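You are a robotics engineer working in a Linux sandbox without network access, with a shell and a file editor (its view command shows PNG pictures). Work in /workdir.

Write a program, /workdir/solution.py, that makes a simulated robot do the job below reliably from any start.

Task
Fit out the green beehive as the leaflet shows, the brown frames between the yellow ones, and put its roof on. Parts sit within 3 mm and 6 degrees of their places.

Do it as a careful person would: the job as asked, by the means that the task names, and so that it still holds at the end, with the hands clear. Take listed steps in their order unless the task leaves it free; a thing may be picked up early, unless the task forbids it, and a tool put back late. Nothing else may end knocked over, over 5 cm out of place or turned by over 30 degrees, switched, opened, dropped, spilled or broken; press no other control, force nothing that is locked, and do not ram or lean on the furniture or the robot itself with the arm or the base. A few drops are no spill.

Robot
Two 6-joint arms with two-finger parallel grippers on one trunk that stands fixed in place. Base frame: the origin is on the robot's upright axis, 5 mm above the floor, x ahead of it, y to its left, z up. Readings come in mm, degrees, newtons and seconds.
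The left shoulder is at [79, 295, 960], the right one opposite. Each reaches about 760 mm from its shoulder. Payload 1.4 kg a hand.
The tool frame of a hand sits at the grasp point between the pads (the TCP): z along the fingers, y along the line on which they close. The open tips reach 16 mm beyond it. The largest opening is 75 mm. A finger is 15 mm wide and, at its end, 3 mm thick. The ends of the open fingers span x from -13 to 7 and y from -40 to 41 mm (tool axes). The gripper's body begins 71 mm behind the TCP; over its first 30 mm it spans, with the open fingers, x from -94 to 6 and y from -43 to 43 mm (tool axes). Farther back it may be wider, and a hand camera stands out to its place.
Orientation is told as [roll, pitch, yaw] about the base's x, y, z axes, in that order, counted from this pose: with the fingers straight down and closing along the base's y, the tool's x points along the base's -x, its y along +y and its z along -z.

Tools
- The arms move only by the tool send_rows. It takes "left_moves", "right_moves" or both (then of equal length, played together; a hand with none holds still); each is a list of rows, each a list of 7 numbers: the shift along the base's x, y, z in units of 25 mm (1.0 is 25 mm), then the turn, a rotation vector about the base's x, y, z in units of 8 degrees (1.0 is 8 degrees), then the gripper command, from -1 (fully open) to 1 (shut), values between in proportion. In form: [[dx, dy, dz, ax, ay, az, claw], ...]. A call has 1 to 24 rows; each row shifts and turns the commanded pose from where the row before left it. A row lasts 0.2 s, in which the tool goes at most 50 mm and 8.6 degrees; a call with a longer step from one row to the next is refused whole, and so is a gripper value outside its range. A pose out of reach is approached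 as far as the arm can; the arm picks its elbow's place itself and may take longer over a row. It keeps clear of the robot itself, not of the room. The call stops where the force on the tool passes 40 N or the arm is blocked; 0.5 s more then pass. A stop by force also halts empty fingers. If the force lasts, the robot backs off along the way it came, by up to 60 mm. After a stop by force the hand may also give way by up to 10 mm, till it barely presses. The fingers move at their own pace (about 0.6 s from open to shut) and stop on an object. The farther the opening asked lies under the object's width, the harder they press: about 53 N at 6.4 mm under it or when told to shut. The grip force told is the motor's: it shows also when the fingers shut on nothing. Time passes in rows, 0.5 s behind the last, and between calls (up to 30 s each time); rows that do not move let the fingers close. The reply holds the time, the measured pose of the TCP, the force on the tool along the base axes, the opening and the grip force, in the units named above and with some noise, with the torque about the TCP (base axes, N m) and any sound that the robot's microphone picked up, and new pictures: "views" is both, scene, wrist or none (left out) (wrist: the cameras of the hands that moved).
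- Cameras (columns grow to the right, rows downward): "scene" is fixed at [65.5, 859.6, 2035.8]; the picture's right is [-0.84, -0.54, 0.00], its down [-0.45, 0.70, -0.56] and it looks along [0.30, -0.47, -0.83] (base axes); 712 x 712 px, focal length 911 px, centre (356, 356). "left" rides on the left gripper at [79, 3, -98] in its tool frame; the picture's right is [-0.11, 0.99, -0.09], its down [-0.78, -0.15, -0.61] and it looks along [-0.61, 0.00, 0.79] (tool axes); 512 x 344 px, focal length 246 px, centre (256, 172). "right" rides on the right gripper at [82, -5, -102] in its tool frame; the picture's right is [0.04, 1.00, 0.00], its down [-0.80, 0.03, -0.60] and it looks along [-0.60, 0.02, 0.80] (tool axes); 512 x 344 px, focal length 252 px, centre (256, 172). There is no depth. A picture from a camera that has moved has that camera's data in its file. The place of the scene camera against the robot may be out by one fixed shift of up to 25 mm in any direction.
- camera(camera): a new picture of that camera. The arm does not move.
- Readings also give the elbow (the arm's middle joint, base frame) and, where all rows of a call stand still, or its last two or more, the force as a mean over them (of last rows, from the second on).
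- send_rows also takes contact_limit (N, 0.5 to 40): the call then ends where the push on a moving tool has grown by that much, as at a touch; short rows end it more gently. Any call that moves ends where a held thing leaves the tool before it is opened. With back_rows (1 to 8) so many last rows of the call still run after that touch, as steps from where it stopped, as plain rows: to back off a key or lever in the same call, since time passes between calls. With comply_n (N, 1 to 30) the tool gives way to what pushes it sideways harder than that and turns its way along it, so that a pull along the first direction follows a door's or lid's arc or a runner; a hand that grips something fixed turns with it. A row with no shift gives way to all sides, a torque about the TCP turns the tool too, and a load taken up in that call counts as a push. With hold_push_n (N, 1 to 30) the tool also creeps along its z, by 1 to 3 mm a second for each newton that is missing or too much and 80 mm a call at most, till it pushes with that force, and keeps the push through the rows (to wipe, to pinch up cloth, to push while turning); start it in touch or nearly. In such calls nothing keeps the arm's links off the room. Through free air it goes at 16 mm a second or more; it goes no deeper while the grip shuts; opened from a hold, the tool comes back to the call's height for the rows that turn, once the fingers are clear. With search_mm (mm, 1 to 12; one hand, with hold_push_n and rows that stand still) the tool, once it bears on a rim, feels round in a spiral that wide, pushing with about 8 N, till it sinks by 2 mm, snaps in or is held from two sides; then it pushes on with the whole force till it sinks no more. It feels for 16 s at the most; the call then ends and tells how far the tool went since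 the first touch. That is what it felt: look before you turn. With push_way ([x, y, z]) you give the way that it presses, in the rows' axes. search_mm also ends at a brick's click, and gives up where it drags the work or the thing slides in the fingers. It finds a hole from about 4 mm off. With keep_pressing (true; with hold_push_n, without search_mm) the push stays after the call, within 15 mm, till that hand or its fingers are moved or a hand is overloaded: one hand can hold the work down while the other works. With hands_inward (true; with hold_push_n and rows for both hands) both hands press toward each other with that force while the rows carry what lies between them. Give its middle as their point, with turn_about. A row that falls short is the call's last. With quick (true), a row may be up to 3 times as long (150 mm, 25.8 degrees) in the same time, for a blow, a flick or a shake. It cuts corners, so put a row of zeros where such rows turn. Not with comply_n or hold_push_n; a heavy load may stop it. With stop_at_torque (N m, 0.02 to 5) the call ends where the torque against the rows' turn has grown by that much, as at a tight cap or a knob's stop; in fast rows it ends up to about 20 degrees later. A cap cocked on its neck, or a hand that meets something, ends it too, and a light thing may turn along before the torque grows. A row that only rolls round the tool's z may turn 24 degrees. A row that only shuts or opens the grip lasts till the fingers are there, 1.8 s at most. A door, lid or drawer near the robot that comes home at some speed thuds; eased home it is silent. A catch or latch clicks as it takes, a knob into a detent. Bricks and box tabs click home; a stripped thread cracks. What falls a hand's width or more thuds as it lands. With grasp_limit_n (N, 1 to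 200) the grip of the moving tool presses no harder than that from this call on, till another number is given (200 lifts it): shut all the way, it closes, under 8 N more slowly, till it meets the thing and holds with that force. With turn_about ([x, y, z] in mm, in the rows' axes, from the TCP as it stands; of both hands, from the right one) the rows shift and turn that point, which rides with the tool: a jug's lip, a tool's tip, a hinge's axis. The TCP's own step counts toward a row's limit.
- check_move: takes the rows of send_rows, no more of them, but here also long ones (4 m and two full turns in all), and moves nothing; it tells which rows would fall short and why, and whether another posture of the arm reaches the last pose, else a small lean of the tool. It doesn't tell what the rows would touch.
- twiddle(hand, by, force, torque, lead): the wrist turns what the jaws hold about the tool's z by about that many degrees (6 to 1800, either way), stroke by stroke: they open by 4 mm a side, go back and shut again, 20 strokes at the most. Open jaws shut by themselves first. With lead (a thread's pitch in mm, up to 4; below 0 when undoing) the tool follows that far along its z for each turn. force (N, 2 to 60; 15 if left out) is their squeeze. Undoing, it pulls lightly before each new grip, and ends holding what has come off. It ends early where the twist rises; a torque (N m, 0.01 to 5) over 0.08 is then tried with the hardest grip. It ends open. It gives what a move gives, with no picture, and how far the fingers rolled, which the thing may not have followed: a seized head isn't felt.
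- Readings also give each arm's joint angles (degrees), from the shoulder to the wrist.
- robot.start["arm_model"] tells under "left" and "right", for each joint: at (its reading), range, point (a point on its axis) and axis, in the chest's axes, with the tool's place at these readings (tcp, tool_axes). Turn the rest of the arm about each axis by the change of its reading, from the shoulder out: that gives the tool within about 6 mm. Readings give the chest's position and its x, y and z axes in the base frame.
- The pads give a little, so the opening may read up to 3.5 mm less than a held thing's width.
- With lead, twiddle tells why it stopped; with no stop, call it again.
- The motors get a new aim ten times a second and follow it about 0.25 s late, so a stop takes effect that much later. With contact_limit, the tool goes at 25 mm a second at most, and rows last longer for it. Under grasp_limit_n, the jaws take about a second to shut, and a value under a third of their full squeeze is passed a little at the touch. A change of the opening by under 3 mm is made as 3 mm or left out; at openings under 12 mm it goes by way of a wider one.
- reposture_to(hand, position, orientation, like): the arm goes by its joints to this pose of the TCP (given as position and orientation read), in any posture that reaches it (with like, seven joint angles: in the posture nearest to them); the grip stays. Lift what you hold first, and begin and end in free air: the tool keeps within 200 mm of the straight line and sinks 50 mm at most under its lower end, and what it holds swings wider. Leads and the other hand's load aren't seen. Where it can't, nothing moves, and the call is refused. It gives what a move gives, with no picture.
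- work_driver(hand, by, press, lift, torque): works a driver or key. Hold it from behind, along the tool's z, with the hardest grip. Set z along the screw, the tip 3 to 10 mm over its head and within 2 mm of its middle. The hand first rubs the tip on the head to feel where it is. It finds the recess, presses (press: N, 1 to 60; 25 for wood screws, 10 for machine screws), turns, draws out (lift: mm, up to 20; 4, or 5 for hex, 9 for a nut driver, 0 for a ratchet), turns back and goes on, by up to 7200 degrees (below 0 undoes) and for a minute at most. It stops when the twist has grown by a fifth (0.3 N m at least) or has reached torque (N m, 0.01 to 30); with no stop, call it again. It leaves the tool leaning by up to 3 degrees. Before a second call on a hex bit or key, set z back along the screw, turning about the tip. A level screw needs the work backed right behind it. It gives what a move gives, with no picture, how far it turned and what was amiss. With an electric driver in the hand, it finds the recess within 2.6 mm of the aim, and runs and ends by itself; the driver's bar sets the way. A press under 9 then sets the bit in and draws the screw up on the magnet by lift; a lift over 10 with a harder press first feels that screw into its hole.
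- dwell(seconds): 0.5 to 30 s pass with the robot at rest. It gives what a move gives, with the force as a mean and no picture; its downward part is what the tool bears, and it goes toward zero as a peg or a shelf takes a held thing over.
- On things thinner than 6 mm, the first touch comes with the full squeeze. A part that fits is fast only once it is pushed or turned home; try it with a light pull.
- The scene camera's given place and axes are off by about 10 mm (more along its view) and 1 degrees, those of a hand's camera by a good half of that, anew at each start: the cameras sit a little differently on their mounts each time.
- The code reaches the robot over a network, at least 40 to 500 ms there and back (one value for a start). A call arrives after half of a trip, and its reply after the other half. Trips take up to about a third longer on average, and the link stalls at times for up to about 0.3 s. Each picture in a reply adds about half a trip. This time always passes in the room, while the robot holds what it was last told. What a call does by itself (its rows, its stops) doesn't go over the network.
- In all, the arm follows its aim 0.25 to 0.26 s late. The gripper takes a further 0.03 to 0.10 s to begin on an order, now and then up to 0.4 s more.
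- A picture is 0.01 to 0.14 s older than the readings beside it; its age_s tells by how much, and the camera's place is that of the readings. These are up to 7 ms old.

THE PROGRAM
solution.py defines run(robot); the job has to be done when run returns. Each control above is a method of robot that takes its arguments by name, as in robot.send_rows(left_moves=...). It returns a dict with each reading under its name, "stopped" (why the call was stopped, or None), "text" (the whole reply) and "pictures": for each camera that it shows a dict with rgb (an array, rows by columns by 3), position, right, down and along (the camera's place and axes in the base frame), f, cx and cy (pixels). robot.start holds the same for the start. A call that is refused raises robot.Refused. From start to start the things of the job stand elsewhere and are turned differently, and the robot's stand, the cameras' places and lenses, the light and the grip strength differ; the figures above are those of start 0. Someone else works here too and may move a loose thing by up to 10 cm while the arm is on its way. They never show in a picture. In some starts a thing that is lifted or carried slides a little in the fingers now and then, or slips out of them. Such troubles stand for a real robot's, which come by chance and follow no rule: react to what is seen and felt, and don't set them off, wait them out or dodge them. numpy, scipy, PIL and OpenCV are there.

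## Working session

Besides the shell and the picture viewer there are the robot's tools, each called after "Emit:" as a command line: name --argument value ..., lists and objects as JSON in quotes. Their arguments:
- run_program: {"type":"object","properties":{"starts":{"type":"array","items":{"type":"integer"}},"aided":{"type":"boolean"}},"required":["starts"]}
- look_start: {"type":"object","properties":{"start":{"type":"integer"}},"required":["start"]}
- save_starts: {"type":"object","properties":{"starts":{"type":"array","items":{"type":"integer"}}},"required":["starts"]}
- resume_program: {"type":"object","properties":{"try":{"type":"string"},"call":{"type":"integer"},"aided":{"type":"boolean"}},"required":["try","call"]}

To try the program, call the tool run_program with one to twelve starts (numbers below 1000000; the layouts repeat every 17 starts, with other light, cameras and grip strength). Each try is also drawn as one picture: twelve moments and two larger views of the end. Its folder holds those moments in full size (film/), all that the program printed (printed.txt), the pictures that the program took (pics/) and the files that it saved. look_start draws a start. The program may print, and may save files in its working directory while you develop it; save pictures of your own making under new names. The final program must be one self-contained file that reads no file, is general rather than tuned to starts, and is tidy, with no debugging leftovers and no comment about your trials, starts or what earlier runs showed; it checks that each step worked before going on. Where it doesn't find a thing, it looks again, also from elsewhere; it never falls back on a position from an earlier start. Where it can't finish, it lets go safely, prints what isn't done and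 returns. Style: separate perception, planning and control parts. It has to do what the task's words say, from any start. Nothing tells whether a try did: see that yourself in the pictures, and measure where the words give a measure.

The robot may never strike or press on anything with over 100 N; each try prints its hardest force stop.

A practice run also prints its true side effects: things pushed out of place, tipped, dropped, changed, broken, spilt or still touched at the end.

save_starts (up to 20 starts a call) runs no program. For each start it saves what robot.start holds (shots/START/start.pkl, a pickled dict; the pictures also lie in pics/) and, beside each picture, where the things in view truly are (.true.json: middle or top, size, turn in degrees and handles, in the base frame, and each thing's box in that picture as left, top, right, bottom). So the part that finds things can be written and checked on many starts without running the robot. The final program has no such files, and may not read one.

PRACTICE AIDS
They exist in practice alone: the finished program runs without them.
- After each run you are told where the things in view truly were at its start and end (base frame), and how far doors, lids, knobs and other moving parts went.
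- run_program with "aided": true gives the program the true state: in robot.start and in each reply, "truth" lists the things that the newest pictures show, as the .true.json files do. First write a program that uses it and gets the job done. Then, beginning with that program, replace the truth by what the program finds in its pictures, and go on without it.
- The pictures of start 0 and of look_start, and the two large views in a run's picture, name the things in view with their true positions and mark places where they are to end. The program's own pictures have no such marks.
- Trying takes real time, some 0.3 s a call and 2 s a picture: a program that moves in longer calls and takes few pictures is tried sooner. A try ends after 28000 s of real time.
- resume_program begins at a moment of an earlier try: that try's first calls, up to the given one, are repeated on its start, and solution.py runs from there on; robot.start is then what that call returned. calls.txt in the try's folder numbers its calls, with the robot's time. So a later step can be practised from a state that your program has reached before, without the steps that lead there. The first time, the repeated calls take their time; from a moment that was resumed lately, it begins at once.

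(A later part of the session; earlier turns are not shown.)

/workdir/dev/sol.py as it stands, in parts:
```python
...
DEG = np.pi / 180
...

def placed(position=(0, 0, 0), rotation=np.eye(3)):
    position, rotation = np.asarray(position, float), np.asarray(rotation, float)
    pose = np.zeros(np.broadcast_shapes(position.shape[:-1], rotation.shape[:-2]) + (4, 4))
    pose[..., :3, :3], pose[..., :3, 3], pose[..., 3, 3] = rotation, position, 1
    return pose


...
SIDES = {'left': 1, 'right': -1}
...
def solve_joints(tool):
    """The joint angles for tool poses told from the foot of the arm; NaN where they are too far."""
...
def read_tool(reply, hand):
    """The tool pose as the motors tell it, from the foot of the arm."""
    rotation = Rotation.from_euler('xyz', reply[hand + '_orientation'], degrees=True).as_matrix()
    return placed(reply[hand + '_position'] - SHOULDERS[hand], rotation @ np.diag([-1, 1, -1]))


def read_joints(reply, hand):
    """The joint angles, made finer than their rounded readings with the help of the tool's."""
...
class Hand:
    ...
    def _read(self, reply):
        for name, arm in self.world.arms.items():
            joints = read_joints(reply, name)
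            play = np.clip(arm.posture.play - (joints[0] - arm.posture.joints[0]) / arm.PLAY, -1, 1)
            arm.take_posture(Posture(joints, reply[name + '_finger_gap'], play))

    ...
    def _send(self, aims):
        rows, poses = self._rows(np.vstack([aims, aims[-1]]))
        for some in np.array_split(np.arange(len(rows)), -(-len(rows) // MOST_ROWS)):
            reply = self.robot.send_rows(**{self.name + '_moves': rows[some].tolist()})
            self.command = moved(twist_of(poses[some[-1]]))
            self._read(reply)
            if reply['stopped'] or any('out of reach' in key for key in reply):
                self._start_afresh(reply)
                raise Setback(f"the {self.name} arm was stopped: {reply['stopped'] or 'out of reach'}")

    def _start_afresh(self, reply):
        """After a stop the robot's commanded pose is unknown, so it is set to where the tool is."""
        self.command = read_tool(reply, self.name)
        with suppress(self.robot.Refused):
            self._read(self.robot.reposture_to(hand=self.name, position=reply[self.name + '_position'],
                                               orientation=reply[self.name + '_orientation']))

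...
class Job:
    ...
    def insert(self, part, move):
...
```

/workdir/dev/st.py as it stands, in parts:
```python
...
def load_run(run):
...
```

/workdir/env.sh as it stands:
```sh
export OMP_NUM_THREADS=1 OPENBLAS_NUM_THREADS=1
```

Emit:
run_program --starts '[37,38,39,40,41,42,43,44,45,46,47,51]' --aided true

```text
start 37: the program ran to its end; ended at 2042 s after 1202 calls; force stops 0; side effects: hive roof is still touched; picture: runs/014_start37/film.png
truly, at the start (base frame, mm): hive box middle [561.0, 63.0, 803.0], turned -90.0 degrees; honey frame middle [558.0, -193.0, 805.0], turned 81.0 degrees; brood frame middle [552.0, -231.0, 805.0], turned 81.0 degrees; brood frame middle [534.0, -346.0, 805.0], turned -99.0 degrees; honey frame middle [540.0, -307.0, 805.0], turned -99.0 degrees; queen excluder middle [546.0, -269.0, 799.0], turned 81.0 degrees; syrup feeder middle [419.0, 238.0, 773.0], turned 137.0 degrees; cork float middle [304.0, 218.0, 769.0], turned -167.0 degrees; crown board middle [371.0, -301.0, 744.0], turned -87.0 degrees; cell plug middle [321.0, -5.0, 743.0], turned -85.0 degrees; feed bung middle [383.0, 23.0, 743.0], turned -98.0 degrees; hive roof middle [431.0, 420.0, 762.0], turned 5.0 degrees; entrance slide middle [525.0, 301.0, 767.0], turned -20.0 degrees; vent slide middle [590.0, 304.0, 767.0], turned -179.0 degrees; landing board middle [314.0, 86.0, 742.0], turned -98.0 degrees; frame rest middle [546.0, -269.0, 790.0], turned -99.0 degrees
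truly, at the end (base frame, mm): hive box middle [560.0, 63.0, 803.0], turned -90.0 degrees; crown board middle [578.0, 64.0, 881.0], turned -90.0 degrees; cell plug middle [578.0, 120.0, 880.0], turned 20.0 degrees; feed bung middle [608.0, -17.0, 880.0], turned 111.0 degrees; hive roof middle [220.0, -461.0, 954.0], turned 138.0 degrees; entrance slide middle [492.0, 114.0, 783.0], turned -90.0 degrees; vent slide middle [492.0, 7.0, 783.0], turned -90.0 degrees; landing board middle [478.0, 114.0, 750.0], turned -90.0 degrees; frame rest middle [544.0, -272.0, 790.0], turned -101.0 degrees
Setback: the float is not where it was.
Setback: the float does not sit right.
Setback: the feed bung does not go home.
Setback: the roof catches on something.
Setback: the roof catches on something.
Setback: the roof catches on something.
Setback: the roof is not where it was.
Setback: the roof does not go home.
Setback: the roof catches on something.
Not done: roof
calls 1203 cpu 231 rss 404

start 38: the program ran to its end; ended at 1108 s after 661 calls; force stops 0; side effects: none; picture: runs/014_start38/film.png
truly, at the start (base frame, mm): hive box middle [547.0, -77.0, 807.0], turned -69.0 degrees; honey frame middle [466.0, -385.0, 809.0], turned -117.0 degrees; brood frame middle [519.0, -281.0, 809.0], turned -117.0 degrees; brood frame middle [501.0, -316.0, 809.0], turned -117.0 degrees; honey frame middle [449.0, -419.0, 809.0], turned -117.0 degrees; queen excluder middle [484.0, -350.0, 803.0], turned 63.0 degrees; syrup feeder middle [603.0, 197.0, 777.0], turned -119.0 degrees; cork float middle [465.0, 191.0, 773.0], turned -83.0 degrees; crown board middle [302.0, -307.0, 748.0], turned -98.0 degrees; cell plug middle [386.0, -9.0, 747.0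], turned -115.0 degrees; feed bung middle [307.0, -59.0, 747.0], turned -85.0 degrees; hive roof middle [568.0, 373.0, 766.0], turned -9.0 degrees; entrance slide middle [345.0, 189.0, 771.0], turned -106.0 degrees; vent slide middle [361.0, 243.0, 771.0], turned -106.0 degrees; landing board middle [412.0, 94.0, 746.0], turned -111.0 degrees; slide holder middle [359.0, 214.0, 749.0], turned -106.0 degrees
truly, at the end (base frame, mm): hive box middle [547.0, -77.0, 807.0], turned -69.0 degrees; honey frame middle [466.0, -385.0, 809.0], turned -117.0 degrees; brood frame middle [519.0, -281.0, 809.0], turned -117.0 degrees; brood frame middle [501.0, -316.0, 809.0], turned -117.0 degrees; honey frame middle [449.0, -419.0, 809.0], turned -117.0 degrees; queen excluder middle [484.0, -350.0, 803.0], turned 63.0 degrees; syrup feeder middle [592.0, -145.0, 827.0], turned -69.0 degrees; cork float middle [472.0, 168.0, 773.0], turned -41.0 degrees; crown board middle [302.0, -307.0, 748.0], turned -98.0 degrees; cell plug middle [386.0, -9.0, 747.0], turned -115.0 degrees; feed bung middle [307.0, -59.0, 747.0], turned -85.0 degrees; hive roof middle [568.0, 373.0, 766.0], turned -9.0 degrees; entrance slide middle [465.0, -53.0, 787.0], turned -69.0 degrees; vent slide middle [504.0, -153.0, 787.0], turned -69.0 degrees; landing board middle [453.0, -59.0, 754.0], turned -69.0 degrees; frame rest middle [484.0, -350.0, 794.0], turned -117.0 degrees
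Setback: the left arm was stopped: out of reach.
Setback: the feeder is not where it was.
Setback: the float does not sit right.
Setback: the float does not go home.
Setback: the float does not go home.
Setback: the float does not go home.
Setback: the float does not go home.
Setback: the float does not go home.
Not done: float, excluder, brood frame, brood frame, honey frame, honey frame, crown board, feed bung, cell plug, roof
calls 662 cpu 158 rss 456

start 39: the program ran to its end; ended at 1169 s after 590 calls; force stops 0; side effects: none; picture: runs/014_start39/film.png
truly, at the start (base frame, mm): hive box middle [564.0, -67.0, 805.0], turned -86.0 degrees; honey frame middle [496.0, -277.0, 806.0], turned 86.0 degrees; brood frame middle [498.0, -239.0, 806.0], turned 86.0 degrees; brood frame middle [490.0, -352.0, 806.0], turned 86.0 degrees; honey frame middle [487.0, -389.0, 806.0], turned 86.0 degrees; queen excluder middle [493.0, -314.0, 801.0], turned 86.0 degrees; syrup feeder middle [582.0, 127.0, 776.0], turned -83.0 degrees; cork float middle [454.0, 164.0, 772.0], turned -112.0 degrees; crown board middle [307.0, -350.0, 747.0], turned -111.0 degrees; cell plug middle [294.0, -134.0, 746.0], turned -97.0 degrees; feed bung middle [342.0, -175.0, 746.0], turned -116.0 degrees; hive roof middle [544.0, 320.0, 765.0], turned 3.0 degrees; entrance slide middle [339.0, 117.0, 770.0], turned 105.0 degrees; vent slide middle [355.0, 164.0, 770.0], turned 81.0 degrees; landing board middle [370.0, -16.0, 745.0], turned -65.0 degrees; slide holder middle [348.0, 146.0, 749.0], turned -99.0 degrees
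truly, at the end (base frame, mm): hive box middle [564.0, -67.0, 805.0], turned -85.0 degrees; honey frame middle [496.0, -277.0, 806.0], turned 86.0 degrees; brood frame middle [498.0, -239.0, 806.0], turned 86.0 degrees; brood frame middle [490.0, -352.0, 806.0], turned 86.0 degrees; honey frame middle [487.0, -389.0, 806.0], turned 86.0 degrees; queen excluder middle [493.0, -314.0, 801.0], turned 86.0 degrees; syrup feeder middle [587.0, -144.0, 824.0], turned -85.0 degrees; cork float middle [589.0, -142.0, 824.0], turned 95.0 degrees; crown board middle [307.0, -350.0, 747.0], turned -111.0 degrees; cell plug middle [294.0, -134.0, 746.0], turned -97.0 degrees; feed bung middle [342.0, -175.0, 746.0], turned -116.0 degrees; hive roof middle [544.0, 320.0, 765.0], turned 3.0 degrees; entrance slide middle [494.0, -24.0, 785.0], turned -85.0 degrees; vent slide middle [502.0, -128.0, 785.0], turned -85.0 degrees; landing board middle [480.0, -24.0, 753.0], turned -86.0 degrees; frame rest middle [493.0, -314.0, 792.0], turned -94.0 degrees
Setback: the feeder is not where it was.
Setback: the feeder is not where it was.
Setback: the float does not go home.
Setback: the float does not sit right.
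Setback: no way to bring the float to its place.
Setback: no way to bring the float to its place.
Setback: no way to bring the float to its place.
Setback: no way to bring the float to its place.
Not done: float, excluder, brood frame, brood frame, honey frame, honey frame, crown board, feed bung, cell plug, roof
calls 591 cpu 156 rss 524

start 40: the program ran to its end; ended at 808 s after 604 calls; force stops 0; side effects: none; picture: runs/014_start40/film.png
truly, at the start (base frame, mm): hive box middle [520.0, 150.0, 800.0], turned -59.0 degrees; honey frame middle [669.0, -55.0, 801.0], turned 63.0 degrees; brood frame middle [619.0, -154.0, 801.0], turned -117.0 degrees; brood frame middle [636.0, -121.0, 801.0], turned 63.0 degrees; honey frame middle [686.0, -22.0, 801.0], turned -117.0 degrees; queen excluder middle [653.0, -88.0, 796.0], turned 63.0 degrees; syrup feeder middle [446.0, 363.0, 771.0], turned 79.0 degrees; cork float middle [603.0, 422.0, 767.0], turned 126.0 degrees; crown board middle [469.0, -202.0, 743.0], turned -77.0 degrees; cell plug middle [444.0, -39.0, 742.0], turned -95.0 degrees; feed bung middle [381.0, -13.0, 742.0], turned -130.0 degrees; hive roof middle [442.0, 544.0, 760.0], turned 36.0 degrees; entrance slide middle [341.0, 251.0, 765.0], turned 113.0 degrees; vent slide middle [314.0, 296.0, 765.0], turned -68.0 degrees; landing board middle [348.0, 155.0, 741.0], turned -75.0 degrees; slide holder middle [329.0, 271.0, 744.0], turned -68.0 degrees
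truly, at the end (base frame, mm): hive box middle [566.0, 168.0, 800.0], turned -78.0 degrees; honey frame middle [669.0, -55.0, 801.0], turned 63.0 degrees; brood frame middle [619.0, -154.0, 801.0], turned -117.0 degrees; brood frame middle [636.0, -121.0, 801.0], turned 63.0 degrees; honey frame middle [686.0, -22.0, 801.0], turned -117.0 degrees; queen excluder middle [653.0, -88.0, 796.0], turned 63.0 degrees; syrup feeder middle [446.0, 363.0, 771.0], turned 79.0 degrees; cork float middle [603.0, 422.0, 767.0], turned 126.0 degrees; crown board middle [469.0, -202.0, 743.0], turned -77.0 degrees; cell plug middle [444.0, -39.0, 742.0], turned -95.0 degrees; hive roof middle [442.0, 544.0, 760.0], turned 36.0 degrees; entrance slide middle [341.0, 251.0, 765.0], turned 113.0 degrees; vent slide middle [314.0, 296.0, 765.0], turned -68.0 degrees; landing board middle [381.0, 127.0, 741.0], turned 40.0 degrees; slide holder middle [329.0, 271.0, 744.0], turned -68.0 degrees
Setback: the landing board does not go in.
Setback: the landing board does not go in.
Setback: the landing board does not go in.
Setback: the landing board does not go in.
Setback: the landing board does not go in.
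Setback: the landing board does not go home.
Not done: landing board, entrance slide, vent slide, feeder, float, excluder, brood frame, brood frame, honey frame, honey frame, crown board, feed bung, cell plug, roof
calls 605 cpu 95 rss 235

start 41: the program ran to its end; ended at 1069 s after 580 calls; force stops 0; side effects: none; picture: runs/014_start41/film.png
truly, at the start (base frame, mm): hive box middle [540.0, -38.0, 819.0], turned -97.0 degrees; honey frame middle [525.0, -322.0, 820.0], turned 72.0 degrees; brood frame middle [513.0, -360.0, 820.0], turned 72.0 degrees; brood frame middle [489.0, -436.0, 820.0], turned 72.0 degrees; honey frame middle [476.0, -474.0, 820.0], turned 72.0 degrees; queen excluder middle [501.0, -398.0, 814.0], turned 72.0 degrees; syrup feeder middle [346.0, 140.0, 788.0], turned 176.0 degrees; cork float middle [617.0, 146.0, 783.0], turned 94.0 degrees; crown board middle [304.0, -356.0, 757.0], turned -98.0 degrees; cell plug middle [291.0, -95.0, 757.0], turned -117.0 degrees; feed bung middle [362.0, -182.0, 757.0], turned -62.0 degrees; hive roof middle [513.0, 320.0, 776.0], turned 3.0 degrees; entrance slide middle [423.0, 168.0, 781.0], turned -180.0 degrees; vent slide middle [488.0, 168.0, 781.0], turned -180.0 degrees; landing board middle [338.0, 6.0, 755.0], turned -104.0 degrees; frame rest middle [501.0, -398.0, 805.0], turned -108.0 degrees
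truly, at the end (base frame, mm): hive box middle [541.0, -39.0, 819.0], turned -97.0 degrees; honey frame middle [525.0, -322.0, 820.0], turned 72.0 degrees; brood frame middle [513.0, -360.0, 820.0], turned 72.0 degrees; brood frame middle [489.0, -436.0, 820.0], turned 72.0 degrees; honey frame middle [476.0, -474.0, 820.0], turned 72.0 degrees; queen excluder middle [501.0, -398.0, 814.0], turned 72.0 degrees; syrup feeder middle [548.0, -123.0, 839.0], turned 82.0 degrees; cork float middle [550.0, -123.0, 839.0], turned -97.0 degrees; crown board middle [304.0, -356.0, 757.0], turned -98.0 degrees; cell plug middle [291.0, -95.0, 757.0], turned -117.0 degrees; feed bung middle [362.0, -182.0, 757.0], turned -62.0 degrees; hive roof middle [513.0, 320.0, 776.0], turned 3.0 degrees; entrance slide middle [478.0, 22.0, 798.0], turned -97.0 degrees; vent slide middle [464.0, -87.0, 798.0], turned -97.0 degrees; landing board middle [465.0, 24.0, 763.0], turned -97.0 degrees; frame rest middle [501.0, -398.0, 805.0], turned -108.0 degrees
Setback: the feeder does not go home.
Setback: the float does not go home.
Setback: the float does not sit right.
Setback: the float is not where it was.
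Setback: no way to bring the float to its place.
Setback: no way to bring the float to its place.
Setback: no way to bring the float to its place.
Not done: float, excluder, brood frame, brood frame, honey frame, honey frame, crown board, feed bung, cell plug, roof
calls 581 cpu 123 rss 588

start 42: the program ran to its end; ended at 1118 s after 666 calls; force stops 0; side effects: none; picture: runs/014_start42/film.png
truly, at the start (base frame, mm): hive box middle [554.0, -62.0, 822.0], turned -106.0 degrees; honey frame middle [515.0, -339.0, 823.0], turned 90.0 degrees; brood frame middle [514.0, -461.0, 823.0], turned -90.0 degrees; brood frame middle [514.0, -421.0, 823.0], turned 90.0 degrees; honey frame middle [515.0, -298.0, 823.0], turned -90.0 degrees; queen excluder middle [515.0, -380.0, 817.0], turned 90.0 degrees; syrup feeder middle [609.0, 127.0, 790.0], turned -96.0 degrees; cork float middle [466.0, 176.0, 786.0], turned -104.0 degrees; crown board middle [334.0, -340.0, 759.0], turned -108.0 degrees; cell plug middle [405.0, -124.0, 758.0], turned -90.0 degrees; feed bung middle [304.0, -101.0, 758.0], turned -98.0 degrees; hive roof middle [609.0, 297.0, 778.0], turned -13.0 degrees; entrance slide middle [362.0, 118.0, 783.0], turned -94.0 degrees; vent slide middle [367.0, 180.0, 783.0], turned -94.0 degrees; landing board middle [386.0, -31.0, 757.0], turned -119.0 degrees; frame rest middle [515.0, -380.0, 808.0], turned -90.0 degrees
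truly, at the end (base frame, mm): hive box middle [554.0, -62.0, 822.0], turned -106.0 degrees; honey frame middle [515.0, -339.0, 823.0], turned 90.0 degrees; brood frame middle [514.0, -461.0, 823.0], turned -90.0 degrees; brood frame middle [514.0, -421.0, 823.0], turned 90.0 degrees; honey frame middle [515.0, -298.0, 823.0], turned -90.0 degrees; queen excluder middle [515.0, -380.0, 817.0], turned 90.0 degrees; syrup feeder middle [547.0, -148.0, 843.0], turned 74.0 degrees; cork float middle [548.0, -147.0, 843.0], turned -106.0 degrees; crown board middle [334.0, -340.0, 759.0], turned -108.0 degrees; cell plug middle [405.0, -124.0, 758.0], turned -90.0 degrees; feed bung middle [304.0, -101.0, 758.0], turned -98.0 degrees; hive roof middle [609.0, 297.0, 778.0], turned -13.0 degrees; entrance slide middle [500.0, 10.0, 800.0], turned -106.0 degrees; vent slide middle [469.0, -99.0, 800.0], turned -106.0 degrees; landing board middle [485.0, 13.0, 765.0], turned -106.0 degrees; frame rest middle [515.0, -380.0, 808.0], turned -90.0 degrees
Setback: the float does not go home.
Setback: the float does not go home.
Setback: the float does not go home.
Setback: the float does not go home.
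Setback: the float does not go home.
Setback: the float does not sit right.
Not done: float, excluder, brood frame, brood frame, honey frame, honey frame, crown board, feed bung, cell plug, roof
calls 667 cpu 178 rss 505

start 43: the program ran to its end; ended at 1704 s after 1046 calls; force stops 0; side effects: none; picture: runs/014_start43/film.png
truly, at the start (base frame, mm): hive box middle [550.0, -103.0, 824.0], turned -98.0 degrees; honey frame middle [498.0, -335.0, 826.0], turned 76.0 degrees; brood frame middle [508.0, -296.0, 826.0], turned 76.0 degrees; brood frame middle [469.0, -452.0, 826.0], turned 76.0 degrees; honey frame middle [479.0, -413.0, 826.0], turned 76.0 degrees; queen excluder middle [488.0, -374.0, 820.0], turned -105.0 degrees; syrup feeder middle [609.0, 170.0, 793.0], turned -102.0 degrees; cork float middle [329.0, 158.0, 789.0], turned 171.0 degrees; crown board middle [293.0, -385.0, 763.0], turned -101.0 degrees; cell plug middle [271.0, -201.0, 762.0], turned -110.0 degrees; feed bung middle [337.0, -74.0, 762.0], turned -128.0 degrees; hive roof middle [500.0, 346.0, 782.0], turned -22.0 degrees; entrance slide middle [470.0, 178.0, 787.0], turned -1.0 degrees; vent slide middle [414.0, 179.0, 787.0], turned -1.0 degrees; landing board middle [317.0, 31.0, 761.0], turned -136.0 degrees; frame rest middle [488.0, -374.0, 811.0], turned -104.0 degrees
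truly, at the end (base frame, mm): hive box middle [551.0, -104.0, 824.0], turned -98.0 degrees; honey frame middle [498.0, -335.0, 826.0], turned 76.0 degrees; brood frame middle [508.0, -296.0, 826.0], turned 76.0 degrees; brood frame middle [469.0, -452.0, 826.0], turned 76.0 degrees; honey frame middle [479.0, -413.0, 826.0], turned 76.0 degrees; queen excluder middle [488.0, -374.0, 820.0], turned -105.0 degrees; syrup feeder middle [557.0, -188.0, 845.0], turned -98.0 degrees; cork float middle [318.0, 70.0, 789.0], turned 180.0 degrees; crown board middle [293.0, -385.0, 763.0], turned -101.0 degrees; cell plug middle [271.0, -201.0, 762.0], turned -110.0 degrees; feed bung middle [337.0, -74.0, 762.0], turned -128.0 degrees; hive roof middle [500.0, 346.0, 782.0], turned -22.0 degrees; entrance slide middle [487.0, -42.0, 804.0], turned -98.0 degrees; vent slide middle [473.0, -152.0, 804.0], turned -98.0 degrees; landing board middle [473.0, -40.0, 769.0], turned -98.0 degrees; frame rest middle [488.0, -374.0, 811.0], turned -104.0 degrees
Setback: the feeder is not where it was.
Setback: the feeder is not where it was.
Setback: the feeder is not where it was.
Setback: the feeder is not where it was.
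Setback: the feeder is not where it was.
Setback: the float does not go home.
Setback: the float does not go home.
Setback: the float does not go home.
Setback: the float does not go home.
Setback: the float does not go home.
Setback: the float does not go home.
Not done: float, excluder, brood frame, brood frame, honey frame, honey frame, crown board, feed bung, cell plug, roof
calls 1047 cpu 309 rss 557

start 44: the program ran to its end; ended at 1074 s after 765 calls; force stops 0; side effects: none; picture: runs/014_start44/film.png
truly, at the start (base frame, mm): hive box middle [526.0, -90.0, 810.0], turned -105.0 degrees; honey frame middle [502.0, -384.0, 811.0], turned 109.0 degrees; brood frame middle [541.0, -493.0, 811.0], turned 109.0 degrees; brood frame middle [528.0, -457.0, 811.0], turned 109.0 degrees; honey frame middle [489.0, -348.0, 811.0], turned 109.0 degrees; queen excluder middle [515.0, -420.0, 806.0], turned 109.0 degrees; syrup feeder middle [605.0, 106.0, 780.0], turned -98.0 degrees; cork float middle [451.0, 123.0, 776.0], turned -97.0 degrees; crown board middle [315.0, -383.0, 750.0], turned -91.0 degrees; cell plug middle [370.0, -234.0, 750.0], turned -63.0 degrees; feed bung middle [309.0, -139.0, 750.0], turned -92.0 degrees; hive roof middle [521.0, 297.0, 769.0], turned -30.0 degrees; entrance slide middle [348.0, 94.0, 773.0], turned -102.0 degrees; vent slide middle [360.0, 150.0, 773.0], turned -102.0 degrees; landing board middle [317.0, -2.0, 748.0], turned -106.0 degrees; slide holder middle [360.0, 120.0, 751.0], turned -102.0 degrees
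truly, at the end (base frame, mm): hive box middle [528.0, -91.0, 810.0], turned -105.0 degrees; honey frame middle [502.0, -384.0, 811.0], turned 109.0 degrees; brood frame middle [541.0, -493.0, 811.0], turned 109.0 degrees; brood frame middle [528.0, -457.0, 811.0], turned 109.0 degrees; honey frame middle [489.0, -348.0, 811.0], turned 109.0 degrees; queen excluder middle [515.0, -420.0, 806.0], turned 109.0 degrees; syrup feeder middle [605.0, 106.0, 780.0], turned -98.0 degrees; cork float middle [451.0, 123.0, 776.0], turned -97.0 degrees; crown board middle [315.0, -383.0, 750.0], turned -91.0 degrees; cell plug middle [370.0, -234.0, 750.0], turned -63.0 degrees; feed bung middle [309.0, -139.0, 750.0], turned -92.0 degrees; hive roof middle [521.0, 297.0, 769.0], turned -30.0 degrees; entrance slide middle [348.0, 94.0, 773.0], turned -102.0 degrees; vent slide middle [360.0, 150.0, 773.0], turned -102.0 degrees; landing board middle [348.0, -43.0, 748.0], turned 160.0 degrees; frame rest middle [515.0, -420.0, 796.0], turned -71.0 degrees
Setback: the landing board does not go in.
Setback: the landing board does not go in.
Setback: the landing board does not go in.
Setback: the landing board does not go in.
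Setback: the landing board does not go in.
Setback: the landing board does not go in.
Not done: landing board, entrance slide, vent slide, feeder, float, excluder, brood frame, brood frame, honey frame, honey frame, crown board, feed bung, cell plug, roof
calls 766 cpu 96 rss 253

start 45: the program ran to its end; ended at 1143 s after 677 calls; force stops 0; side effects: none; picture: runs/014_start45/film.png
truly, at the start (base frame, mm): hive box middle [570.0, -90.0, 816.0], turned -94.0 degrees; honey frame middle [530.0, -384.0, 818.0], turned -123.0 degrees; brood frame middle [552.0, -350.0, 818.0], turned 57.0 degrees; brood frame middle [486.0, -451.0, 818.0], turned 57.0 degrees; honey frame middle [464.0, -485.0, 818.0], turned 57.0 degrees; queen excluder middle [508.0, -418.0, 812.0], turned 57.0 degrees; syrup feeder middle [689.0, 107.0, 785.0], turned -111.0 degrees; cork float middle [367.0, 93.0, 781.0], turned -21.0 degrees; crown board middle [305.0, -343.0, 755.0], turned -106.0 degrees; cell plug middle [356.0, -154.0, 754.0], turned -99.0 degrees; feed bung middle [336.0, -74.0, 754.0], turned -97.0 degrees; hive roof middle [623.0, 298.0, 774.0], turned -27.0 degrees; entrance slide middle [452.0, 174.0, 778.0], turned 146.0 degrees; vent slide middle [500.0, 142.0, 778.0], turned 146.0 degrees; landing board middle [415.0, -5.0, 752.0], turned -98.0 degrees; frame rest middle [508.0, -418.0, 803.0], turned -123.0 degrees
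truly, at the end (base frame, mm): hive box middle [570.0, -90.0, 816.0], turned -94.0 degrees; honey frame middle [530.0, -384.0, 818.0], turned -123.0 degrees; brood frame middle [552.0, -350.0, 818.0], turned 57.0 degrees; brood frame middle [486.0, -451.0, 818.0], turned 57.0 degrees; honey frame middle [464.0, -485.0, 818.0], turned 57.0 degrees; queen excluder middle [508.0, -418.0, 812.0], turned 57.0 degrees; syrup feeder middle [582.0, -174.0, 837.0], turned 86.0 degrees; cork float middle [583.0, -174.0, 837.0], turned -94.0 degrees; crown board middle [305.0, -343.0, 755.0], turned -106.0 degrees; cell plug middle [356.0, -154.0, 754.0], turned -99.0 degrees; feed bung middle [336.0, -74.0, 754.0], turned -97.0 degrees; hive roof middle [623.0, 298.0, 774.0], turned -27.0 degrees; entrance slide middle [503.0, -33.0, 796.0], turned -94.0 degrees; vent slide middle [495.0, -144.0, 796.0], turned -94.0 degrees; landing board middle [488.0, -31.0, 761.0], turned -95.0 degrees; frame rest middle [508.0, -418.0, 803.0], turned -123.0 degrees
Setback: the feeder is not where it was.
Setback: the feeder is not where it was.
Setback: the feeder is not where it was.
Setback: the float does not go home.
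Setback: the float does not go home.
Setback: the float does not sit right.
Setback: no way to bring the float to its place.
Setback: no way to bring the float to its place.
Setback: no way to bring the float to its place.
Not done: float, excluder, brood frame, brood frame, honey frame, honey frame, crown board, feed bung, cell plug, roof
calls 678 cpu 178 rss 603

start 46: the program ran to its end; ended at 746 s after 597 calls; force stops 0; side effects: none; picture: runs/014_start46/film.png
truly, at the start (base frame, mm): hive box middle [522.0, 79.0, 816.0], turned -73.0 degrees; honey frame middle [593.0, -148.0, 817.0], turned 111.0 degrees; brood frame middle [607.0, -185.0, 817.0], turned 111.0 degrees; brood frame middle [650.0, -296.0, 817.0], turned -69.0 degrees; honey frame middle [635.0, -259.0, 817.0], turned -69.0 degrees; queen excluder middle [621.0, -222.0, 811.0], turned 111.0 degrees; syrup feeder middle [384.0, 273.0, 785.0], turned 72.0 degrees; cork float middle [535.0, 312.0, 781.0], turned 81.0 degrees; crown board middle [412.0, -230.0, 754.0], turned -77.0 degrees; cell plug middle [306.0, 15.0, 754.0], turned -87.0 degrees; feed bung middle [312.0, -90.0, 754.0], turned -116.0 degrees; hive roof middle [432.0, 514.0, 773.0], turned 17.0 degrees; entrance slide middle [284.0, 216.0, 778.0], turned -79.0 degrees; vent slide middle [273.0, 278.0, 778.0], turned -79.0 degrees; landing board middle [329.0, 104.0, 752.0], turned -85.0 degrees; slide holder middle [284.0, 248.0, 755.0], turned -79.0 degrees
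truly, at the end (base frame, mm): hive box middle [525.0, 81.0, 816.0], turned -75.0 degrees; honey frame middle [593.0, -148.0, 817.0], turned 111.0 degrees; brood frame middle [607.0, -185.0, 817.0], turned 111.0 degrees; brood frame middle [650.0, -296.0, 817.0], turned -69.0 degrees; honey frame middle [635.0, -259.0, 817.0], turned -69.0 degrees; queen excluder middle [621.0, -222.0, 811.0], turned 111.0 degrees; syrup feeder middle [384.0, 273.0, 785.0], turned 72.0 degrees; cork float middle [535.0, 312.0, 781.0], turned 81.0 degrees; crown board middle [412.0, -230.0, 754.0], turned -77.0 degrees; cell plug middle [306.0, 15.0, 754.0], turned -87.0 degrees; feed bung middle [312.0, -90.0, 754.0], turned -116.0 degrees; hive roof middle [432.0, 514.0, 773.0], turned 17.0 degrees; entrance slide middle [284.0, 216.0, 778.0], turned -79.0 degrees; vent slide middle [273.0, 278.0, 778.0], turned -79.0 degrees; landing board middle [317.0, 101.0, 752.0], turned 0.0 degrees; slide holder middle [284.0, 248.0, 755.0], turned -79.0 degrees
Setback: the landing board does not go in.
Setback: the landing board does not go in.
Setback: the landing board does not go in.
Setback: the landing board does not go in.
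Setback: the landing board does not go in.
Setback: the landing board does not go in.
Not done: landing board, entrance slide, vent slide, feeder, float, excluder, brood frame, brood frame, honey frame, honey frame, crown board, feed bung, cell plug, roof
calls 598 cpu 94 rss 248

start 47: the program ran to its end; ended at 1384 s after 994 calls; force stops 0; side effects: none; picture: runs/014_start47/film.png
truly, at the start (base frame, mm): hive box middle [470.0, 195.0, 805.0], turned -70.0 degrees; honey frame middle [601.0, -32.0, 807.0], turned 134.0 degrees; brood frame middle [575.0, -5.0, 807.0], turned 134.0 degrees; brood frame middle [652.0, -86.0, 807.0], turned 134.0 degrees; honey frame middle [677.0, -112.0, 807.0], turned 134.0 degrees; queen excluder middle [626.0, -59.0, 801.0], turned 134.0 degrees; syrup feeder middle [247.0, 282.0, 776.0], turned 15.0 degrees; cork float middle [350.0, 340.0, 773.0], turned -80.0 degrees; crown board middle [436.0, -172.0, 748.0], turned -65.0 degrees; cell plug middle [294.0, 18.0, 748.0], turned -68.0 degrees; feed bung middle [407.0, -17.0, 748.0], turned -95.0 degrees; hive roof middle [318.0, 467.0, 766.0], turned 15.0 degrees; entrance slide middle [448.0, 374.0, 771.0], turned -166.0 degrees; vent slide middle [506.0, 388.0, 771.0], turned -166.0 degrees; landing board middle [324.0, 97.0, 746.0], turned -91.0 degrees; slide holder middle [478.0, 376.0, 750.0], turned -166.0 degrees
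truly, at the end (base frame, mm): hive box middle [511.0, 205.0, 805.0], turned -64.0 degrees; honey frame middle [601.0, -32.0, 807.0], turned 134.0 degrees; brood frame middle [575.0, -5.0, 807.0], turned 134.0 degrees; brood frame middle [652.0, -86.0, 807.0], turned 134.0 degrees; honey frame middle [677.0, -112.0, 807.0], turned 134.0 degrees; queen excluder middle [626.0, -59.0, 801.0], turned 134.0 degrees; syrup feeder middle [559.0, 143.0, 824.0], turned 116.0 degrees; cork float middle [561.0, 142.0, 824.0], turned -65.0 degrees; crown board middle [436.0, -172.0, 748.0], turned -65.0 degrees; cell plug middle [294.0, 18.0, 748.0], turned -68.0 degrees; feed bung middle [407.0, -17.0, 748.0], turned -95.0 degrees; hive roof middle [318.0, 467.0, 766.0], turned 15.0 degrees; entrance slide middle [431.0, 221.0, 786.0], turned -64.0 degrees; vent slide middle [476.0, 129.0, 786.0], turned -64.0 degrees; landing board middle [417.0, 215.0, 754.0], turned -65.0 degrees; slide holder middle [479.0, 376.0, 750.0], turned -164.0 degrees
Setback: the entrance slide does not go in.
Setback: the entrance slide does not go in.
Setback: the entrance slide does not go in.
Setback: the entrance slide does not go in.
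Setback: the vent slide is not where it was.
Setback: the float does not go home.
Setback: the float does not go home.
Setback: the float does not go home.
Setback: the float does not go home.
Setback: the float does not sit right.
Setback: the float is not where it was.
Not done: float, excluder, brood frame, brood frame, honey frame, honey frame, crown board, feed bung, cell plug, roof
calls 995 cpu 165 rss 585

start 51: the program ran to its end; ended at 800 s after 310 calls; force stops 0; side effects: none; picture: runs/014_start51/film.png
truly, at the start (base frame, mm): hive box middle [517.0, 131.0, 809.0], turned -81.0 degrees; honey frame middle [744.0, -174.0, 810.0], turned -49.0 degrees; brood frame middle [667.0, -84.0, 810.0], turned 131.0 degrees; brood frame middle [693.0, -114.0, 810.0], turned -49.0 degrees; honey frame middle [770.0, -204.0, 810.0], turned -49.0 degrees; queen excluder middle [719.0, -144.0, 805.0], turned 131.0 degrees; syrup feeder middle [315.0, 261.0, 778.0], turned -166.0 degrees; cork float middle [387.0, 362.0, 774.0], turned -70.0 degrees; crown board middle [502.0, -210.0, 748.0], turned -85.0 degrees; cell plug middle [358.0, 66.0, 748.0], turned -65.0 degrees; feed bung middle [371.0, 12.0, 748.0], turned -106.0 degrees; hive roof middle [384.0, 508.0, 767.0], turned 0.0 degrees; entrance slide middle [567.0, 350.0, 772.0], turned -8.0 degrees; vent slide middle [511.0, 360.0, 772.0], turned 152.0 degrees; landing board middle [340.0, 141.0, 746.0], turned -91.0 degrees; slide holder middle [538.0, 360.0, 750.0], turned -8.0 degrees
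truly, at the end (base frame, mm): hive box middle [516.0, 131.0, 809.0], turned -82.0 degrees; honey frame middle [744.0, -174.0, 810.0], turned -49.0 degrees; brood frame middle [667.0, -84.0, 810.0], turned 131.0 degrees; brood frame middle [693.0, -114.0, 810.0], turned -49.0 degrees; honey frame middle [770.0, -204.0, 810.0], turned -49.0 degrees; queen excluder middle [719.0, -144.0, 805.0], turned 131.0 degrees; syrup feeder middle [315.0, 261.0, 778.0], turned -166.0 degrees; cork float middle [387.0, 362.0, 774.0], turned -70.0 degrees; crown board middle [502.0, -210.0, 748.0], turned -85.0 degrees; cell plug middle [358.0, 66.0, 748.0], turned -65.0 degrees; feed bung middle [371.0, 12.0, 748.0], turned -106.0 degrees; hive roof middle [384.0, 508.0, 767.0], turned 0.0 degrees; entrance slide middle [440.0, 173.0, 788.0], turned -82.0 degrees; vent slide middle [510.0, 375.0, 756.0], turned 179.0 degrees; landing board middle [426.0, 170.0, 755.0], turned -82.0 degrees; slide holder middle [536.0, 359.0, 750.0], turned -7.0 degrees
Setback: the vent slide is not where it was.
Setback: the vent slide is lost.
Setback: the vent slide is not where it was.
Setback: the vent slide is lost.
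Setback: the vent slide is not where it was.
Setback: the vent slide is lost.
Not done: vent slide, feeder, float, excluder, brood frame, brood frame, honey frame, honey frame, crown board, feed bung, cell plug, roof
calls 311 cpu 143 rss 238
```

```bash
cd /workdir; cat tmp/er.py; cat dev/st.py; sed -n 1,32p runs/014_start46/trace.txt | cut -c1-150
```

```text
import sys; sys.path.insert(0,'/workdir/dev')
from st import *
run=sys.argv[1].replace('_','_start'); d,calls,notes,ev=load_run(run); last={}
for i in sorted(notes):
    if int(sys.argv[2])<=i<=int(sys.argv[3]):
        W=world_from(pickle.loads(zlib.decompress(notes[i][2]))); W.belief.mean=notes[i][3]; tr=calls[i][2].get('truth') or []
        print(i,notes[i][1][0],' '.join(f'{e[0][:5]}{e[1].round().astype(int)}' for e in errors(W,tr) if not isinstance(e,str) and 'frame' not in e[0])[:170])
import sys,zlib,functools; sys.path.insert(0,'/workdir/dev')
from rp import *
@functools.cache
def load_run(run):
    d=glob.glob(f'/workdir/runs/{run}')[0]; L=pickle.load(open(d+'/log.pkl','rb')); notes={}
    files={c:sorted(glob.glob(f'{d}/pics/*_{c}.png'),key=lambda f:int(f.split('/')[-1].split('_')[0])) for c in('left','right','scene')}
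    for _,_,r in L['calls']:
        if isinstance(r,dict):
            for c,p in r['pictures'].items(): p['file']=files[c].pop(0) if files[c] else None
    with open(d+'/notes.pkl','rb') as f:
        while True:
            try: n=pickle.load(f)
            except EOFError: break
            notes[n[0]]=n
    return d,L['calls'],notes,L['events']
def world_from(st):
    W=World(); n=len(st['mean']); W.belief.mean=st['mean'].copy(); c=np.zeros((n,n)); c[np.triu_indices(n)]=st['cov']; W.belief.cov=c+c.T-np.diag(np.diag(c))
    for t,(name,p,a,m) in zip(W.things,st['things']): t.name,t.anchor,t.misses=name,a,m; t.parent=None if p is None else W.arms[p] if isinstance(p,str) else W.things[p]
    W.table=st['table']; W.scene_camera.anchor=st['scene']; W.scene_camera.parent=W.base
    for h,(j,g,p,m) in st['arms'].items(): W.arms[h].posture=Posture(j,g,p); W.arms[h].camera_mount=m
    return W
def picture_at(W,run,i):
    d,calls,notes,_=load_run(run); c,p=next(iter(with_rgb(d,i,calls[i][2])['pictures'].items()))
    E=Eyes.__new__(Eyes); E.world=W
    return E.develop({**p,'camera':c,'postures':{h:a.posture for h,a in W.arms.items()}})
def state(run,i,after=True):
    d,calls,notes,_=load_run(run); i=max(k for k in notes if k<=i); _,cam,st,mean=notes[i]
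    W=world_from(pickle.loads(zlib.decompress(st))); pic=picture_at(W,run,i)
    if after: W.belief.mean=mean.copy()
    return W,pic,calls[i][2].get('truth')
if __name__=='__main__':
    sc=float(sys.argv[1]); ims=[]
    for a in sys.argv[2:]:
        run,i=a.split(':'); W,pic,_=state(run.replace('_','_start'),int(i)); ims.append(overlay(W,pic,sc,mask=False))
    tile(ims,max(1,min(len(ims),int(1600/512/sc))),labels=sys.argv[2:])
43 survey []
43 MOVE ('landing board', 'l-0 w10 [0.0 -22.3 16.8]', 0.3, 'seat') cpu 46 sim 80 wall 292
56    before grasp [-0.4 0.1 1.4 -0.1 -0.1 -0.8] gap 32.5 landi:0.79/99
59    lifted [-0.6 -0.0 1.6 0.4 -0.8 0.5] gap 9.4 landi:0.84/88
65 lookout [14. 36. 76. 64. 40. 30.]
70     hover 33.9 aim [0.  2.7] [-0.6 3.6 38.2] [0.2 -0.2 -0.0] max 38.3 hive:0.73/349 landi:0.83/86
71     lined [0. 4.] [0.7 4.0 38.5] [-0.0 -0.5 -0.2] max 38.6 
75     stroke [-0.1 2.4 32.1] [-0.7 -0.5 -4.3] max 35.0 hive:0.75/262 landi:0.82/83
78     hover 33.9 aim [-0.   2.6] [-0.9 3.2 38.1] [0.2 0.0 -0.2] max 38.3 hive:0.72/348 landi:0.84/86
79     lined [0.2 3.3] [0.9 3.4 39.0] [-0.3 -0.3 -0.8] max 39.5 
83     stroke [0.0 1.8 33.0] [-0.9 -0.2 -5.5] max 36.7 hive:0.75/267 landi:0.83/84
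86     hover 33.9 aim [-0.4  2.6] [0.6 3.0 37.9] [0.4 -0.2 0.1] max 38.0 hive:0.72/350 landi:0.84/84
87     lined [-0.3  3.4] [0.3 3.5 38.2] [0.4 -0.3 0.5] max 38.6 
91     stroke [-0.0 2.4 31.9] [-0.1 -0.2 -3.7] max 34.4 hive:0.75/263 landi:0.82/83
94     hover 33.9 aim [0.9 2.7] [1.1 3.7 38.2] [0.3 0.1 -0.2] max 38.4 hive:0.72/352 landi:0.84/86
96     lined [0.7 2.9] [1.5 2.9 39.3] [-0.3 -0.5 0.4] max 39.6 
100     stroke [-0.2 1.1 32.1] [-1.5 -0.7 -4.1] max 35.0 hive:0.73/262 landi:0.82/82
103     hover 33.9 aim [-1.   2.6] [-2.5 0.4 40.2] [-0.1 0.1 -0.1] max 40.3 hive:0.73/358 landi:0.83/89
106     lined [-1.3  2.3] [-0.4 2.4 39.7] [0.4 0.2 -1.4] max 40.7 
110     stroke [0.2 1.6 33.5] [-0.4 0.2 -6.2] max 37.6 hive:0.75/269 landi:0.82/81
113     hover 33.9 aim [1.8 3. ] [1.9 3.8 38.5] [-0.1 0.1 -0.1] max 38.6 hive:0.70/352 landi:0.83/86
114     lined [1.9 3.8] [2.7 3.9 39.6] [-0.4 -0.1 -0.1] max 39.7 
118     stroke [1.4 2.4 32.5] [-1.2 -0.0 -4.8] max 35.8 hive:0.75/265 landi:0.83/87
121     hover 33.9 aim [-0.1  2.6] [-1.4 1.1 39.8] [0.1 0.4 -0.1] max 39.9 hive:0.73/360 landi:0.84/89
124     lined [-0.3  2.1] [0.5 2.2 39.4] [0.6 0.5 -1.1] max 40.2 
128     stroke [0.1 1.1 33.3] [-0.3 0.7 -5.8] max 37.1 hive:0.74/270 landi:0.82/82
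131     hover 33.9 aim [-2.   2.8] [-2.6 1.0 38.4] [-0.1 0.3 -0.1] max 38.5 hive:0.72/346 landi:0.83/83
135     lined [-2.2  2.4] [-1.4 2.6 39.5] [0.6 0.6 0.1] max 39.7 
139     stroke [-0.1 1.4 32.5] [-0.3 0.2 -4.6] max 35.5 hive:0.76/268 landi:0.82/82
142     hover 33.9 aim [0.8 2.6] [0.4 2.6 39.8] [-0.1 0.2 -0.2] max 39.9 hive:0.73/353 landi:0.83/85
143     lined [0.8 2.7] [1.6 2.8 39.2] [-0.1 -0.0 -0.8] max 39.7 
147     stroke [0.3 1.6 32.8] [-0.9 0.0 -5.2] max 36.3 hive:0.74/266 landi:0.82/84
```

```bash
cd /workdir && . ./env.sh; cat tmp/jc.py | head -20; python tmp/jc.py 014_46 70 76; python tmp/er.py 014_46 69 75; python dev/st.py 1.5 014_46:70 014_46:75 014_46:69 014_46:74
```

```text
import sys,pickle,numpy as np; np.set_printoptions(precision=2,suppress=True,linewidth=170)
F=pickle.load(open('/workdir/tmp/fr.pkl','rb')); run=sys.argv[1].replace('_','_start')
for f in F:
    if f['run']==run and int(sys.argv[2])<=f['i']<=int(sys.argv[3]): print(f['i'],'n' if f['nudge'] else len(f['c']),'dq',f['q1']-f['q0'],'q-c',f['q1']-f['c'][-1],f['f']); q=f['q1']
print(q)
69 r hive[ 4 -2 -2] holde[ 2 -1 -1] landi[ 2 -3 -2] entra[ 2 -1 -1] vent [ 1  0 -1] feede[ 3 -1 -2] float[ 4 -1 -2] exclu[ 4 -6 -1] crown[ 3 -6 -1] feed [ 2 -4 -2] cell [ 2 -3
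70 l hive[ 4 -2 -2] holde[ 2 -1 -1] landi[ 2 -3 -2] entra[ 2 -1 -1] vent [ 1  0 -1] feede[ 3 -1 -2] float[ 4 -1 -2] exclu[ 4 -6 -1] crown[ 3 -6 -1] feed [ 2 -4 -2] cell [ 2 -3
74 r hive[ 4 -2 -2] holde[ 2 -1 -1] landi[ 3 -2 -2] entra[ 2 -1 -1] vent [ 1  0 -1] feede[ 3 -1 -2] float[ 4 -1 -2] exclu[ 4 -6 -1] crown[ 3 -6 -1] feed [ 2 -4 -2] cell [ 2 -3
75 l hive[ 4 -2 -2] holde[ 2 -1 -1] landi[ 3 -2 -2] entra[ 2 -1 -1] vent [ 1  0 -1] feede[ 3 -1 -2] float[ 4 -1 -2] exclu[ 4 -6 -1] crown[ 3 -6 -1] feed [ 2 -4 -2] cell [ 2 -3Traceback (most recent call last):
  File "/workdir/tmp/jc.py", line 5, in <module>
    print(q)
          ^
NameError: name 'q' is not defined
Traceback (most recent call last):
  File "/workdir/dev/st.py", line 34, in <module>
    run,i=a.split(':'); W,pic,_=state(run.replace('_','_start'),int(i)); ims.append(overlay(W,pic,sc,mask=False))
                                ~~~~~^^^^^^^^^^^^^^^^^^^^^^^^^^^^^^^^^^
  File "/workdir/dev/st.py", line 28, in state
    W=world_from(pickle.loads(zlib.decompress(st))); pic=picture_at(W,run,i)
                                                         ~~~~~~~~~~^^^^^^^^^
  File "/workdir/dev/st.py", line 25, in picture_at
    return E.develop({**p,'camera':c,'postures':{h:a.posture for h,a in W.arms.items()}})
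           ~~~~~~~~~^^^^^^^^^^^^^^^^^^^^^^^^^^^^^^^^^^^^^^^^^^^^^^^^^^^^^^^^^^^^^^^^^^^^^
  File "/workdir/dev/sol.py", line 1356, in develop
    picture = Picture(shot, carrier, mount, shot['postures'], self.palettes.get(carrier, SURFACE_MEAN))
                                                              ^^^^^^^^^^^^^
AttributeError: 'Eyes' object has no attribute 'palettes'
```

View /workdir/tmp/a.png

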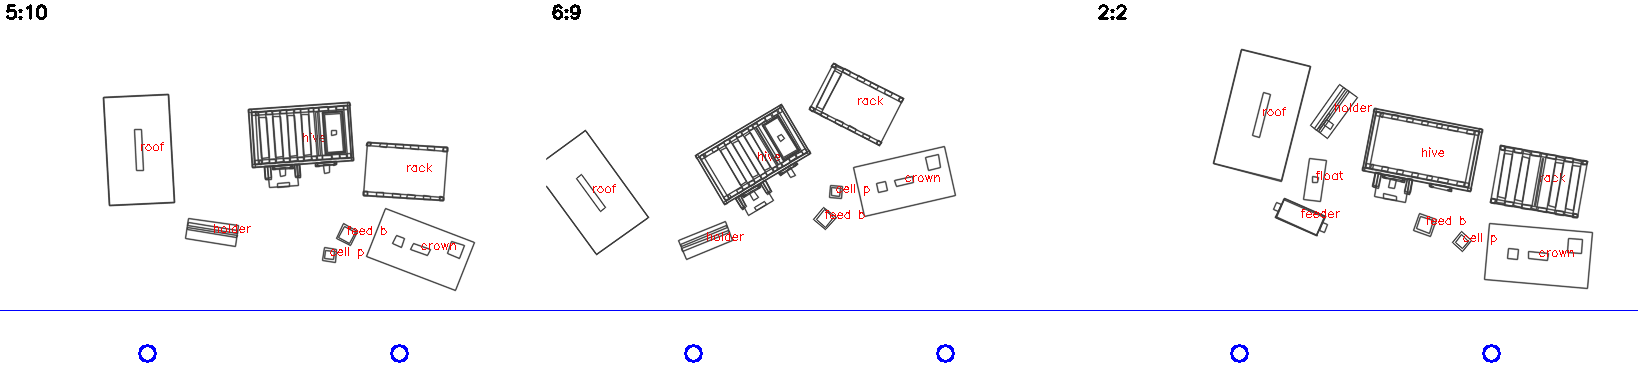

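```bash
cd /workdir && . ./env.sh; sed -i 's/E=Eyes.__new__(Eyes); E.world=W$/E=Eyes.__new__(Eyes); E.world=W; E.palettes={}/' dev/st.py
cat > tmp/jc.py <<'E'
import sys; sys.path.insert(0,'/workdir/dev')
from st import *
run=sys.argv[1].replace('_','_start'); d,calls,notes,ev=load_run(run); a,b=map(int,sys.argv[2:4])
cmd={h:read_tool(calls[0][2],h) for h in SIDES}; q={h:read_joints(calls[0][2],h) for h in SIDES}
for i,(n,kw,r) in enumerate(calls):
    if n=='reposture_to' and isinstance(r,dict): cmd[kw['hand']]=read_tool({kw['hand']+'_position':kw['position'],kw['hand']+'_orientation':kw['orientation']},kw['hand'])
    if n=='send_rows':
        h=[k for k in kw if 'moves' in k][0].split('_')[0]
        for row in np.array(kw[h+'_moves']): cmd[h]=placed(cmd[h][:3,3]+25*row[:3],Rotation.from_rotvec(row[3:6]*8*DEG).as_matrix()@cmd[h][:3,:3])
        q1=read_joints(r,h)
        if a<=i<=b: print(i,h[0],len(kw[h+'_moves']),'dq',(q1-q[h])/DEG,'q-c',(q1-solve_joints(cmd[h]))/DEG,r[h+'_force'],r[h+'_finger_gap']); last=q1
        q[h]=q1
print((last/DEG).round())
E
python tmp/jc.py 014_46 68 77; python dev/st.py 1.5 014_46:70 014_46:75 014_46:69 014_46:74
```

```text
68 l 5 dq [ 1.65  0.7  -1.52  0.87 -0.27 -1.42] q-c [-0.21 -1.04  1.1  -1.05  0.31  0.31] [-2.1, 0.3, -0.2] 9.4
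71 l 2 dq [-0.08 -0.06 -0.11  0.05 -0.34 -0.16] q-c [-0.06  0.11 -0.   -0.02  0.51  0.72] [-0.1, -0.1, -0.3] 9.4
72 l 4 dq [ 1.08 -0.04  0.16 -0.09 -0.28 -4.84] q-c [-0.57  0.14  0.26 -0.16 -0.35  1.08] [-0.1, -1.5, 0.2] 9.4
73 l 4 dq [ 0.09  0.   -0.02  0.17 -0.19 -0.4 ] q-c [-0.61  0.18  0.09  0.1  -0.26  1.1 ] [0.0, -1.5, -0.8] 9.4
76 l 5 dq [-1.42  0.22 -0.14 -0.03  0.98  5.2 ] q-c [ 0.31 -0.89  0.94 -0.82 -0.38 -0.57] [-1.4, 1.4, -0.1] 9.4
[-39.  41.  97.  40.   1. -33.]
```

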